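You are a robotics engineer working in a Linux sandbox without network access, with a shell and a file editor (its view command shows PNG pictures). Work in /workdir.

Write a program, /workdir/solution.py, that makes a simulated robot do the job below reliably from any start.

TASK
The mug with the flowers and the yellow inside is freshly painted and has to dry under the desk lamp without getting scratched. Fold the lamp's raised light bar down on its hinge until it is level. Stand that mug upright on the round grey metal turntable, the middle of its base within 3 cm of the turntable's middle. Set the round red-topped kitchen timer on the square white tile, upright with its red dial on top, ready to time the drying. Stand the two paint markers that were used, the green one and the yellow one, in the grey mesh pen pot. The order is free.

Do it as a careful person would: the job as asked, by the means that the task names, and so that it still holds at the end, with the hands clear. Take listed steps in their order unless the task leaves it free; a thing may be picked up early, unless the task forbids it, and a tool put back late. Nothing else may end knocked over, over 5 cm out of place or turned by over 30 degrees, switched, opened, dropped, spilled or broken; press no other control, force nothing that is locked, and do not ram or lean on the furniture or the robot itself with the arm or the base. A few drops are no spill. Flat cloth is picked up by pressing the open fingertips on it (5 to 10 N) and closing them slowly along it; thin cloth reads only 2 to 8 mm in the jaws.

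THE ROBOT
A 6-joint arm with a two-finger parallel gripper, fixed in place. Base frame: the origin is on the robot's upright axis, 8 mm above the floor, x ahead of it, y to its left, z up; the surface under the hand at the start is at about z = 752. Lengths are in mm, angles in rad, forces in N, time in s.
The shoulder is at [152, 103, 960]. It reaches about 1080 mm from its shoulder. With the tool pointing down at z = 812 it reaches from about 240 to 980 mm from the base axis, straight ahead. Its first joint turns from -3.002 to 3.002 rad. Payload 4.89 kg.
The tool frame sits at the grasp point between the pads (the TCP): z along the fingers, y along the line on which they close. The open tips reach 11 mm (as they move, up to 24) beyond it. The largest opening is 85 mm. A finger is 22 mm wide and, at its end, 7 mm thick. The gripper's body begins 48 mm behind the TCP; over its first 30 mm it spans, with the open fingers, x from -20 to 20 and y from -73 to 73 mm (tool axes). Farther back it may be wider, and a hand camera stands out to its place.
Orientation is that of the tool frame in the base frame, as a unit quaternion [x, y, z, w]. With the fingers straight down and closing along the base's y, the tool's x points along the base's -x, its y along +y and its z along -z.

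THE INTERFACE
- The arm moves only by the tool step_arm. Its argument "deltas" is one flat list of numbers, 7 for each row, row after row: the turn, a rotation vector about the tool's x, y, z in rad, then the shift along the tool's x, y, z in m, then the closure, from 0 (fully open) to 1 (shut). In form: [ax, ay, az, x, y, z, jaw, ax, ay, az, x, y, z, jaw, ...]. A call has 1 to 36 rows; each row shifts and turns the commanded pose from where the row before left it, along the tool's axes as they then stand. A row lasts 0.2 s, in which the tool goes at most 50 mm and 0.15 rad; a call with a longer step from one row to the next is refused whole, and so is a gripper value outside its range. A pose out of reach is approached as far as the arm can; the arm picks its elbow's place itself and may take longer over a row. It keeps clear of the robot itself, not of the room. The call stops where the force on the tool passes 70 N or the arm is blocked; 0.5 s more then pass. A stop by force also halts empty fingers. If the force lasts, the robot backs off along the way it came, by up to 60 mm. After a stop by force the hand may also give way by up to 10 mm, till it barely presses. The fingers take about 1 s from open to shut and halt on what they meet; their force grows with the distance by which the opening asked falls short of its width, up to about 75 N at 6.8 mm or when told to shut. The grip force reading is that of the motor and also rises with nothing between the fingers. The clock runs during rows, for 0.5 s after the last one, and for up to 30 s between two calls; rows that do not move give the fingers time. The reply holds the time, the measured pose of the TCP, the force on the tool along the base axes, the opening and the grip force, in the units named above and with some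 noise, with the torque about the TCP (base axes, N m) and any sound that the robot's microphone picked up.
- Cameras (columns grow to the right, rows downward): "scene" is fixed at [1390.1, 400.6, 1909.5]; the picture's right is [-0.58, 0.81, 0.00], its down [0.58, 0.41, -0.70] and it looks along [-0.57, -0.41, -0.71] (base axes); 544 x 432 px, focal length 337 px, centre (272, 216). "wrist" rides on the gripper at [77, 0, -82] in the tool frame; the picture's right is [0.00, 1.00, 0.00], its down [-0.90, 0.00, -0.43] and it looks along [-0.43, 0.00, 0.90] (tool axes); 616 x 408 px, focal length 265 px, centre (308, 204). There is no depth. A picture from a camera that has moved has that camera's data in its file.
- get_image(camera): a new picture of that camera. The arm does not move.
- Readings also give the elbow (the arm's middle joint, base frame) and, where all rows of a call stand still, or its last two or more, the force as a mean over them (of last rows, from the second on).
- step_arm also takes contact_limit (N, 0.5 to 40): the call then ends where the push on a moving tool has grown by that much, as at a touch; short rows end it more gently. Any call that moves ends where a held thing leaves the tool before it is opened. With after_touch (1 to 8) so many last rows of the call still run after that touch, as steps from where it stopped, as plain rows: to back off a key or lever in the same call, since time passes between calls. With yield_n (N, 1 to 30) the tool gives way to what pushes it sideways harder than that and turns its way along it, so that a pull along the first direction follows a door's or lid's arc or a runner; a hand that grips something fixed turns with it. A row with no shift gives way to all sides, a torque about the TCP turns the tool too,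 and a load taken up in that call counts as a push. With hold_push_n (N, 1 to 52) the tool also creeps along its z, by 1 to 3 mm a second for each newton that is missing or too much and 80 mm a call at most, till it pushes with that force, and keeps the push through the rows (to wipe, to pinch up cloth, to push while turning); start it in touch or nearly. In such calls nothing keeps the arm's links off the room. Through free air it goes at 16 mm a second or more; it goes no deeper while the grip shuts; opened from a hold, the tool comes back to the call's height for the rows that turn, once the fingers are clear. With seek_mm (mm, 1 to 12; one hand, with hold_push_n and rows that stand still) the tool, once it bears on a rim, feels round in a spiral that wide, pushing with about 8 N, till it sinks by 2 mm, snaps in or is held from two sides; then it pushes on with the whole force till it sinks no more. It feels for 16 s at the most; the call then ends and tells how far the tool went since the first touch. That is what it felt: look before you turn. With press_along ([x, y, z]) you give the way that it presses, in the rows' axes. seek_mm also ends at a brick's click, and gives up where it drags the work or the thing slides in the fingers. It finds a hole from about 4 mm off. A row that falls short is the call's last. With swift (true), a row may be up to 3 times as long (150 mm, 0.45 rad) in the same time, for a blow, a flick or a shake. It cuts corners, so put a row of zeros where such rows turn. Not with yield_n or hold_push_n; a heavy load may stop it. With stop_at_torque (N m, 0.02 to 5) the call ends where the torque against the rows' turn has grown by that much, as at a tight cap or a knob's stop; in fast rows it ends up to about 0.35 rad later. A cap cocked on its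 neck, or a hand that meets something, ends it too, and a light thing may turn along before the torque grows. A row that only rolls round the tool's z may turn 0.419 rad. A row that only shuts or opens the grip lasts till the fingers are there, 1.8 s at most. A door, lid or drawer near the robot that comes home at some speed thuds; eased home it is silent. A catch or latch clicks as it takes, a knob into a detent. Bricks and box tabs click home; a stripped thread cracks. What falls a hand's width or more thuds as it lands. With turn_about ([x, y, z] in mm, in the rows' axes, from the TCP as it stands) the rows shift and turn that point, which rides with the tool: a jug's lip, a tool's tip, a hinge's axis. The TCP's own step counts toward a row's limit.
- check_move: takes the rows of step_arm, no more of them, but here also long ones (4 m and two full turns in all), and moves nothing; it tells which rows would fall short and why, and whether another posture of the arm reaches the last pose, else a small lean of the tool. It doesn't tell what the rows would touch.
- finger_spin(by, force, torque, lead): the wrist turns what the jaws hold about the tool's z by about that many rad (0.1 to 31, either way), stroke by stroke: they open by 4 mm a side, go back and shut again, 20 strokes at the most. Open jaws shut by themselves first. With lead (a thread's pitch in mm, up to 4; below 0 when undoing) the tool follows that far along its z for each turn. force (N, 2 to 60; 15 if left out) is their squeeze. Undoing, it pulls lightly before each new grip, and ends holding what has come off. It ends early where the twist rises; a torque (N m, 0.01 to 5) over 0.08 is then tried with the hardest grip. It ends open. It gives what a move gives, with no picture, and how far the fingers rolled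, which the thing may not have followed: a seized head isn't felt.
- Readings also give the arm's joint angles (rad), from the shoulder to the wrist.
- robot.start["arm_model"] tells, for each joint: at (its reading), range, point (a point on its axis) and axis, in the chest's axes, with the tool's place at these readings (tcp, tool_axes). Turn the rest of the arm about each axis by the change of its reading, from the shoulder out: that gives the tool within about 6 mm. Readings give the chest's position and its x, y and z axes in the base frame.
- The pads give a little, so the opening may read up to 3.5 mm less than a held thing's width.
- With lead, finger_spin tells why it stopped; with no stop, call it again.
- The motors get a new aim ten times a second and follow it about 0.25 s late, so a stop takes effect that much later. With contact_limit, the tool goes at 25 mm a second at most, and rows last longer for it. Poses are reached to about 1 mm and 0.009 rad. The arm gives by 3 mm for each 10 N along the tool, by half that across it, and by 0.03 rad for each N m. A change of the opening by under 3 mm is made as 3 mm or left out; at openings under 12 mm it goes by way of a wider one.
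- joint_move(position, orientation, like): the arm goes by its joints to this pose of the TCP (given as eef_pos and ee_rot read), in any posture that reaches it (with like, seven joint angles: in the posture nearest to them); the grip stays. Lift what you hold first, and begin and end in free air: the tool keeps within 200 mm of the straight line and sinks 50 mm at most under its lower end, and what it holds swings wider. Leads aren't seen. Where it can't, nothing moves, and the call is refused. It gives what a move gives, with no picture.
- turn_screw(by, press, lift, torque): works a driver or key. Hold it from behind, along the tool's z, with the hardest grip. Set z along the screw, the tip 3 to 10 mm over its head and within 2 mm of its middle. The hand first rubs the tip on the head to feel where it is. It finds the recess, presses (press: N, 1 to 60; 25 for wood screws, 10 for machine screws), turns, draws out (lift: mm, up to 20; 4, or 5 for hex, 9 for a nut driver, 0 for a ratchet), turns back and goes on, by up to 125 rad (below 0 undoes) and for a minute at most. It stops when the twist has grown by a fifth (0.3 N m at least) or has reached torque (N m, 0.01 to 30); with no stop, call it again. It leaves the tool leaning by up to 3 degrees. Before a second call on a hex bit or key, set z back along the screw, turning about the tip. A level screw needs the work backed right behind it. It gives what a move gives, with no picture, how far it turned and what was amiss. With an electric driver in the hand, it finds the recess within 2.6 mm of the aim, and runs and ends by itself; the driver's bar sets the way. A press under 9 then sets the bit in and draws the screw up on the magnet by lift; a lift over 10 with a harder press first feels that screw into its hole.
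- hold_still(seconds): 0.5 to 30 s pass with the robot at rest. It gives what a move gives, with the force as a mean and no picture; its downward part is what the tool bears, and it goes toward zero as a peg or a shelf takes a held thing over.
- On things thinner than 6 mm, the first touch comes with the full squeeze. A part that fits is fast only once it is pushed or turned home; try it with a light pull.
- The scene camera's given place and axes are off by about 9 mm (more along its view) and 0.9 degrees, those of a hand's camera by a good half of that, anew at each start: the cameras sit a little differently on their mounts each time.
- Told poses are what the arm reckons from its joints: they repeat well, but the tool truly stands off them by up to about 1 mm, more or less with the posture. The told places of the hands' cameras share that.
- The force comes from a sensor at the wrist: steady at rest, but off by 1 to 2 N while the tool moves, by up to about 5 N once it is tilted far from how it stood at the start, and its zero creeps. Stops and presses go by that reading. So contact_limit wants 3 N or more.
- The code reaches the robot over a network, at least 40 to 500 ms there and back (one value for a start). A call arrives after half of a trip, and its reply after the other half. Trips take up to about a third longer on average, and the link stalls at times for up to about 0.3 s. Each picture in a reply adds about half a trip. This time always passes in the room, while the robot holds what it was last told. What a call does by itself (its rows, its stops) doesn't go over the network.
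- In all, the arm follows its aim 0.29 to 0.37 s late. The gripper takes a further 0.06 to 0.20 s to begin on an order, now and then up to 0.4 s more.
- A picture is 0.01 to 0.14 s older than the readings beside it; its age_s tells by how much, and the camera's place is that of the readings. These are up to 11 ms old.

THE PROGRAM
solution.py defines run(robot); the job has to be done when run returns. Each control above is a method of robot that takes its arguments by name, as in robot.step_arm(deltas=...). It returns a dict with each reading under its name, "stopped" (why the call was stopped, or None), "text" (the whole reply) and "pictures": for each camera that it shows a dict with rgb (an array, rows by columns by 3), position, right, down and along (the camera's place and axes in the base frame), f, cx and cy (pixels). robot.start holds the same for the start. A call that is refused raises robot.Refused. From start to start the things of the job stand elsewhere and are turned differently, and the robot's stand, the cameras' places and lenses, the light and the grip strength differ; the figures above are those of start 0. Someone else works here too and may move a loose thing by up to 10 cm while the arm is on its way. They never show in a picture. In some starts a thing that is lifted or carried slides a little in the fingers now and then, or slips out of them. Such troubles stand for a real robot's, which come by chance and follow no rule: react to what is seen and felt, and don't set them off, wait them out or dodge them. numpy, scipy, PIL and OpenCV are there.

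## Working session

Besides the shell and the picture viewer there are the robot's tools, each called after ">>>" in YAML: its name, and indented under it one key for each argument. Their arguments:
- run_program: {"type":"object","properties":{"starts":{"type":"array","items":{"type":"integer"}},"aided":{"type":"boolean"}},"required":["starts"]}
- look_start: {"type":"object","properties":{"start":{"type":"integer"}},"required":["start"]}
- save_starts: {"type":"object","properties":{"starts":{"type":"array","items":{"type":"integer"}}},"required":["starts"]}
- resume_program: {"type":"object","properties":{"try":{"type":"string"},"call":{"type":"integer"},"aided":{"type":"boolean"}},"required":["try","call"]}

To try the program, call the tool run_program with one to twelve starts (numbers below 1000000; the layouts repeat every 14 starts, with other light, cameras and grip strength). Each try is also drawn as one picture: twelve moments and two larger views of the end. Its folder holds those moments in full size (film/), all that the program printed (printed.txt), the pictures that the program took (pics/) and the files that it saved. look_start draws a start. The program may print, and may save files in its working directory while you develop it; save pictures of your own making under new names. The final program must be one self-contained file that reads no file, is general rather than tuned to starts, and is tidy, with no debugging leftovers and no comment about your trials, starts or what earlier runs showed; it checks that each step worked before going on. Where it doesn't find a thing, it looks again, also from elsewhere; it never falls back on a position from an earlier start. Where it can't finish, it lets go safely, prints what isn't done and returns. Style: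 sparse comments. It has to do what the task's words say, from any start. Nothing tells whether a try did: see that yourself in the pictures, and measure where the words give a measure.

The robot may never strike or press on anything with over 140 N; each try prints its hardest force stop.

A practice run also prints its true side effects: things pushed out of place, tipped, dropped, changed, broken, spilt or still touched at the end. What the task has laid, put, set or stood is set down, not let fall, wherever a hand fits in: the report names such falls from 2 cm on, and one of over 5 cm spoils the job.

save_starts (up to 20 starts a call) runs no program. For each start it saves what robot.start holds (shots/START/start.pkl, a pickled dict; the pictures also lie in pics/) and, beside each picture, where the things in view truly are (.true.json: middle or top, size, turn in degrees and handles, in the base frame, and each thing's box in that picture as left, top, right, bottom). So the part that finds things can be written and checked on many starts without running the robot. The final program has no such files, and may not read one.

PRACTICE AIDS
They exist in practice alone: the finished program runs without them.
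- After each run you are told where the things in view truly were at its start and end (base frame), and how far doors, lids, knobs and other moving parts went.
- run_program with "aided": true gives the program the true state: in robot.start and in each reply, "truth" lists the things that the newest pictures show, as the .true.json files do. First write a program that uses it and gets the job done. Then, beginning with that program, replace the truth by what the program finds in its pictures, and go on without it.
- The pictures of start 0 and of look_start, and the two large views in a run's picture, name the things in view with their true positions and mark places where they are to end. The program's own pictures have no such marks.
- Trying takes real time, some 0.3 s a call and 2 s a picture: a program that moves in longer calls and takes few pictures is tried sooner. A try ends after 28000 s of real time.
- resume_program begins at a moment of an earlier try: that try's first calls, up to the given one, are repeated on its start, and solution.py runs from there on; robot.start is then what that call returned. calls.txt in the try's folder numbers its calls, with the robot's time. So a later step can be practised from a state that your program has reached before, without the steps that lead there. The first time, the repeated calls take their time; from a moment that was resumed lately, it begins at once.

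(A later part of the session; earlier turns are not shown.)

View /workdir/tmp/a.png

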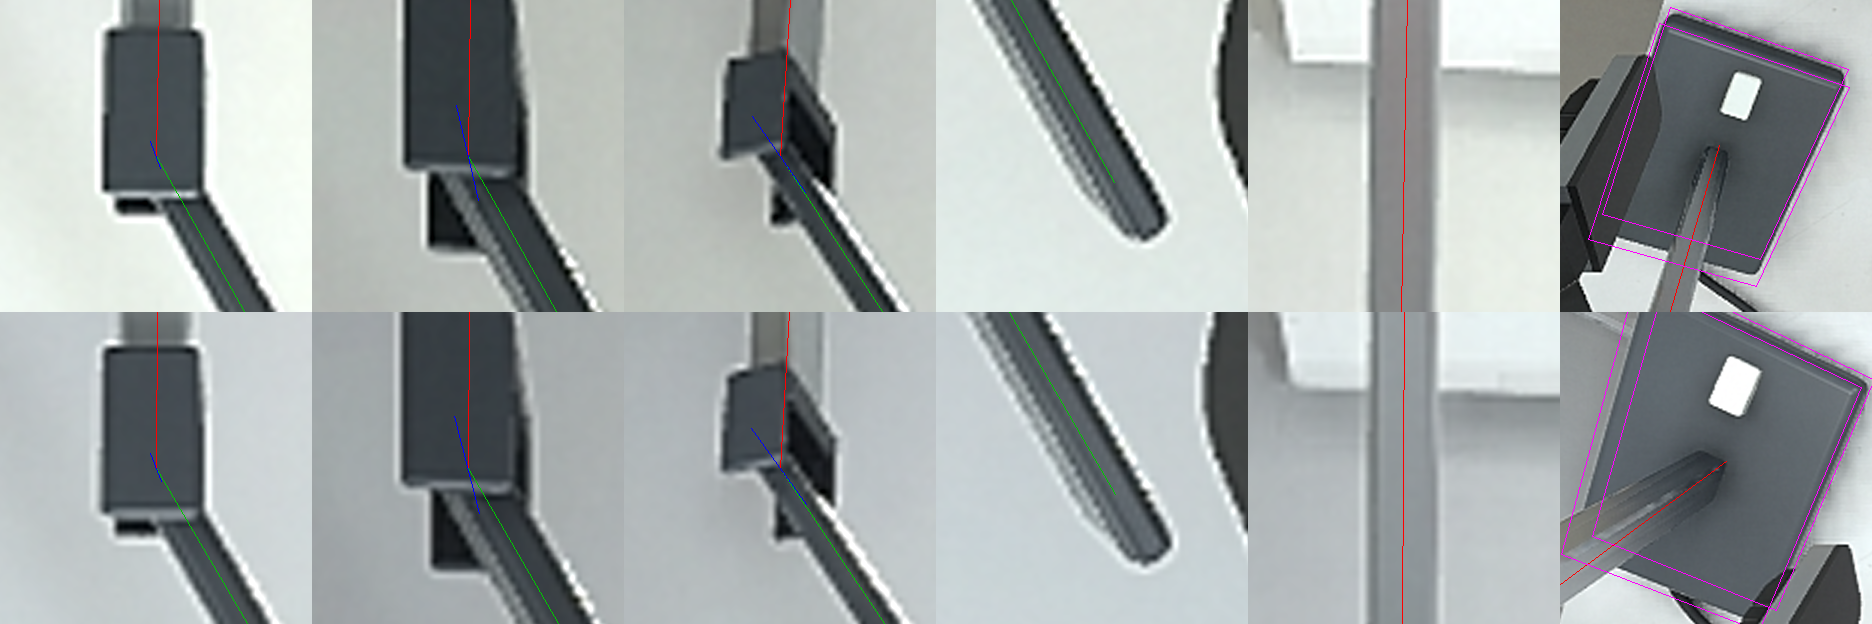

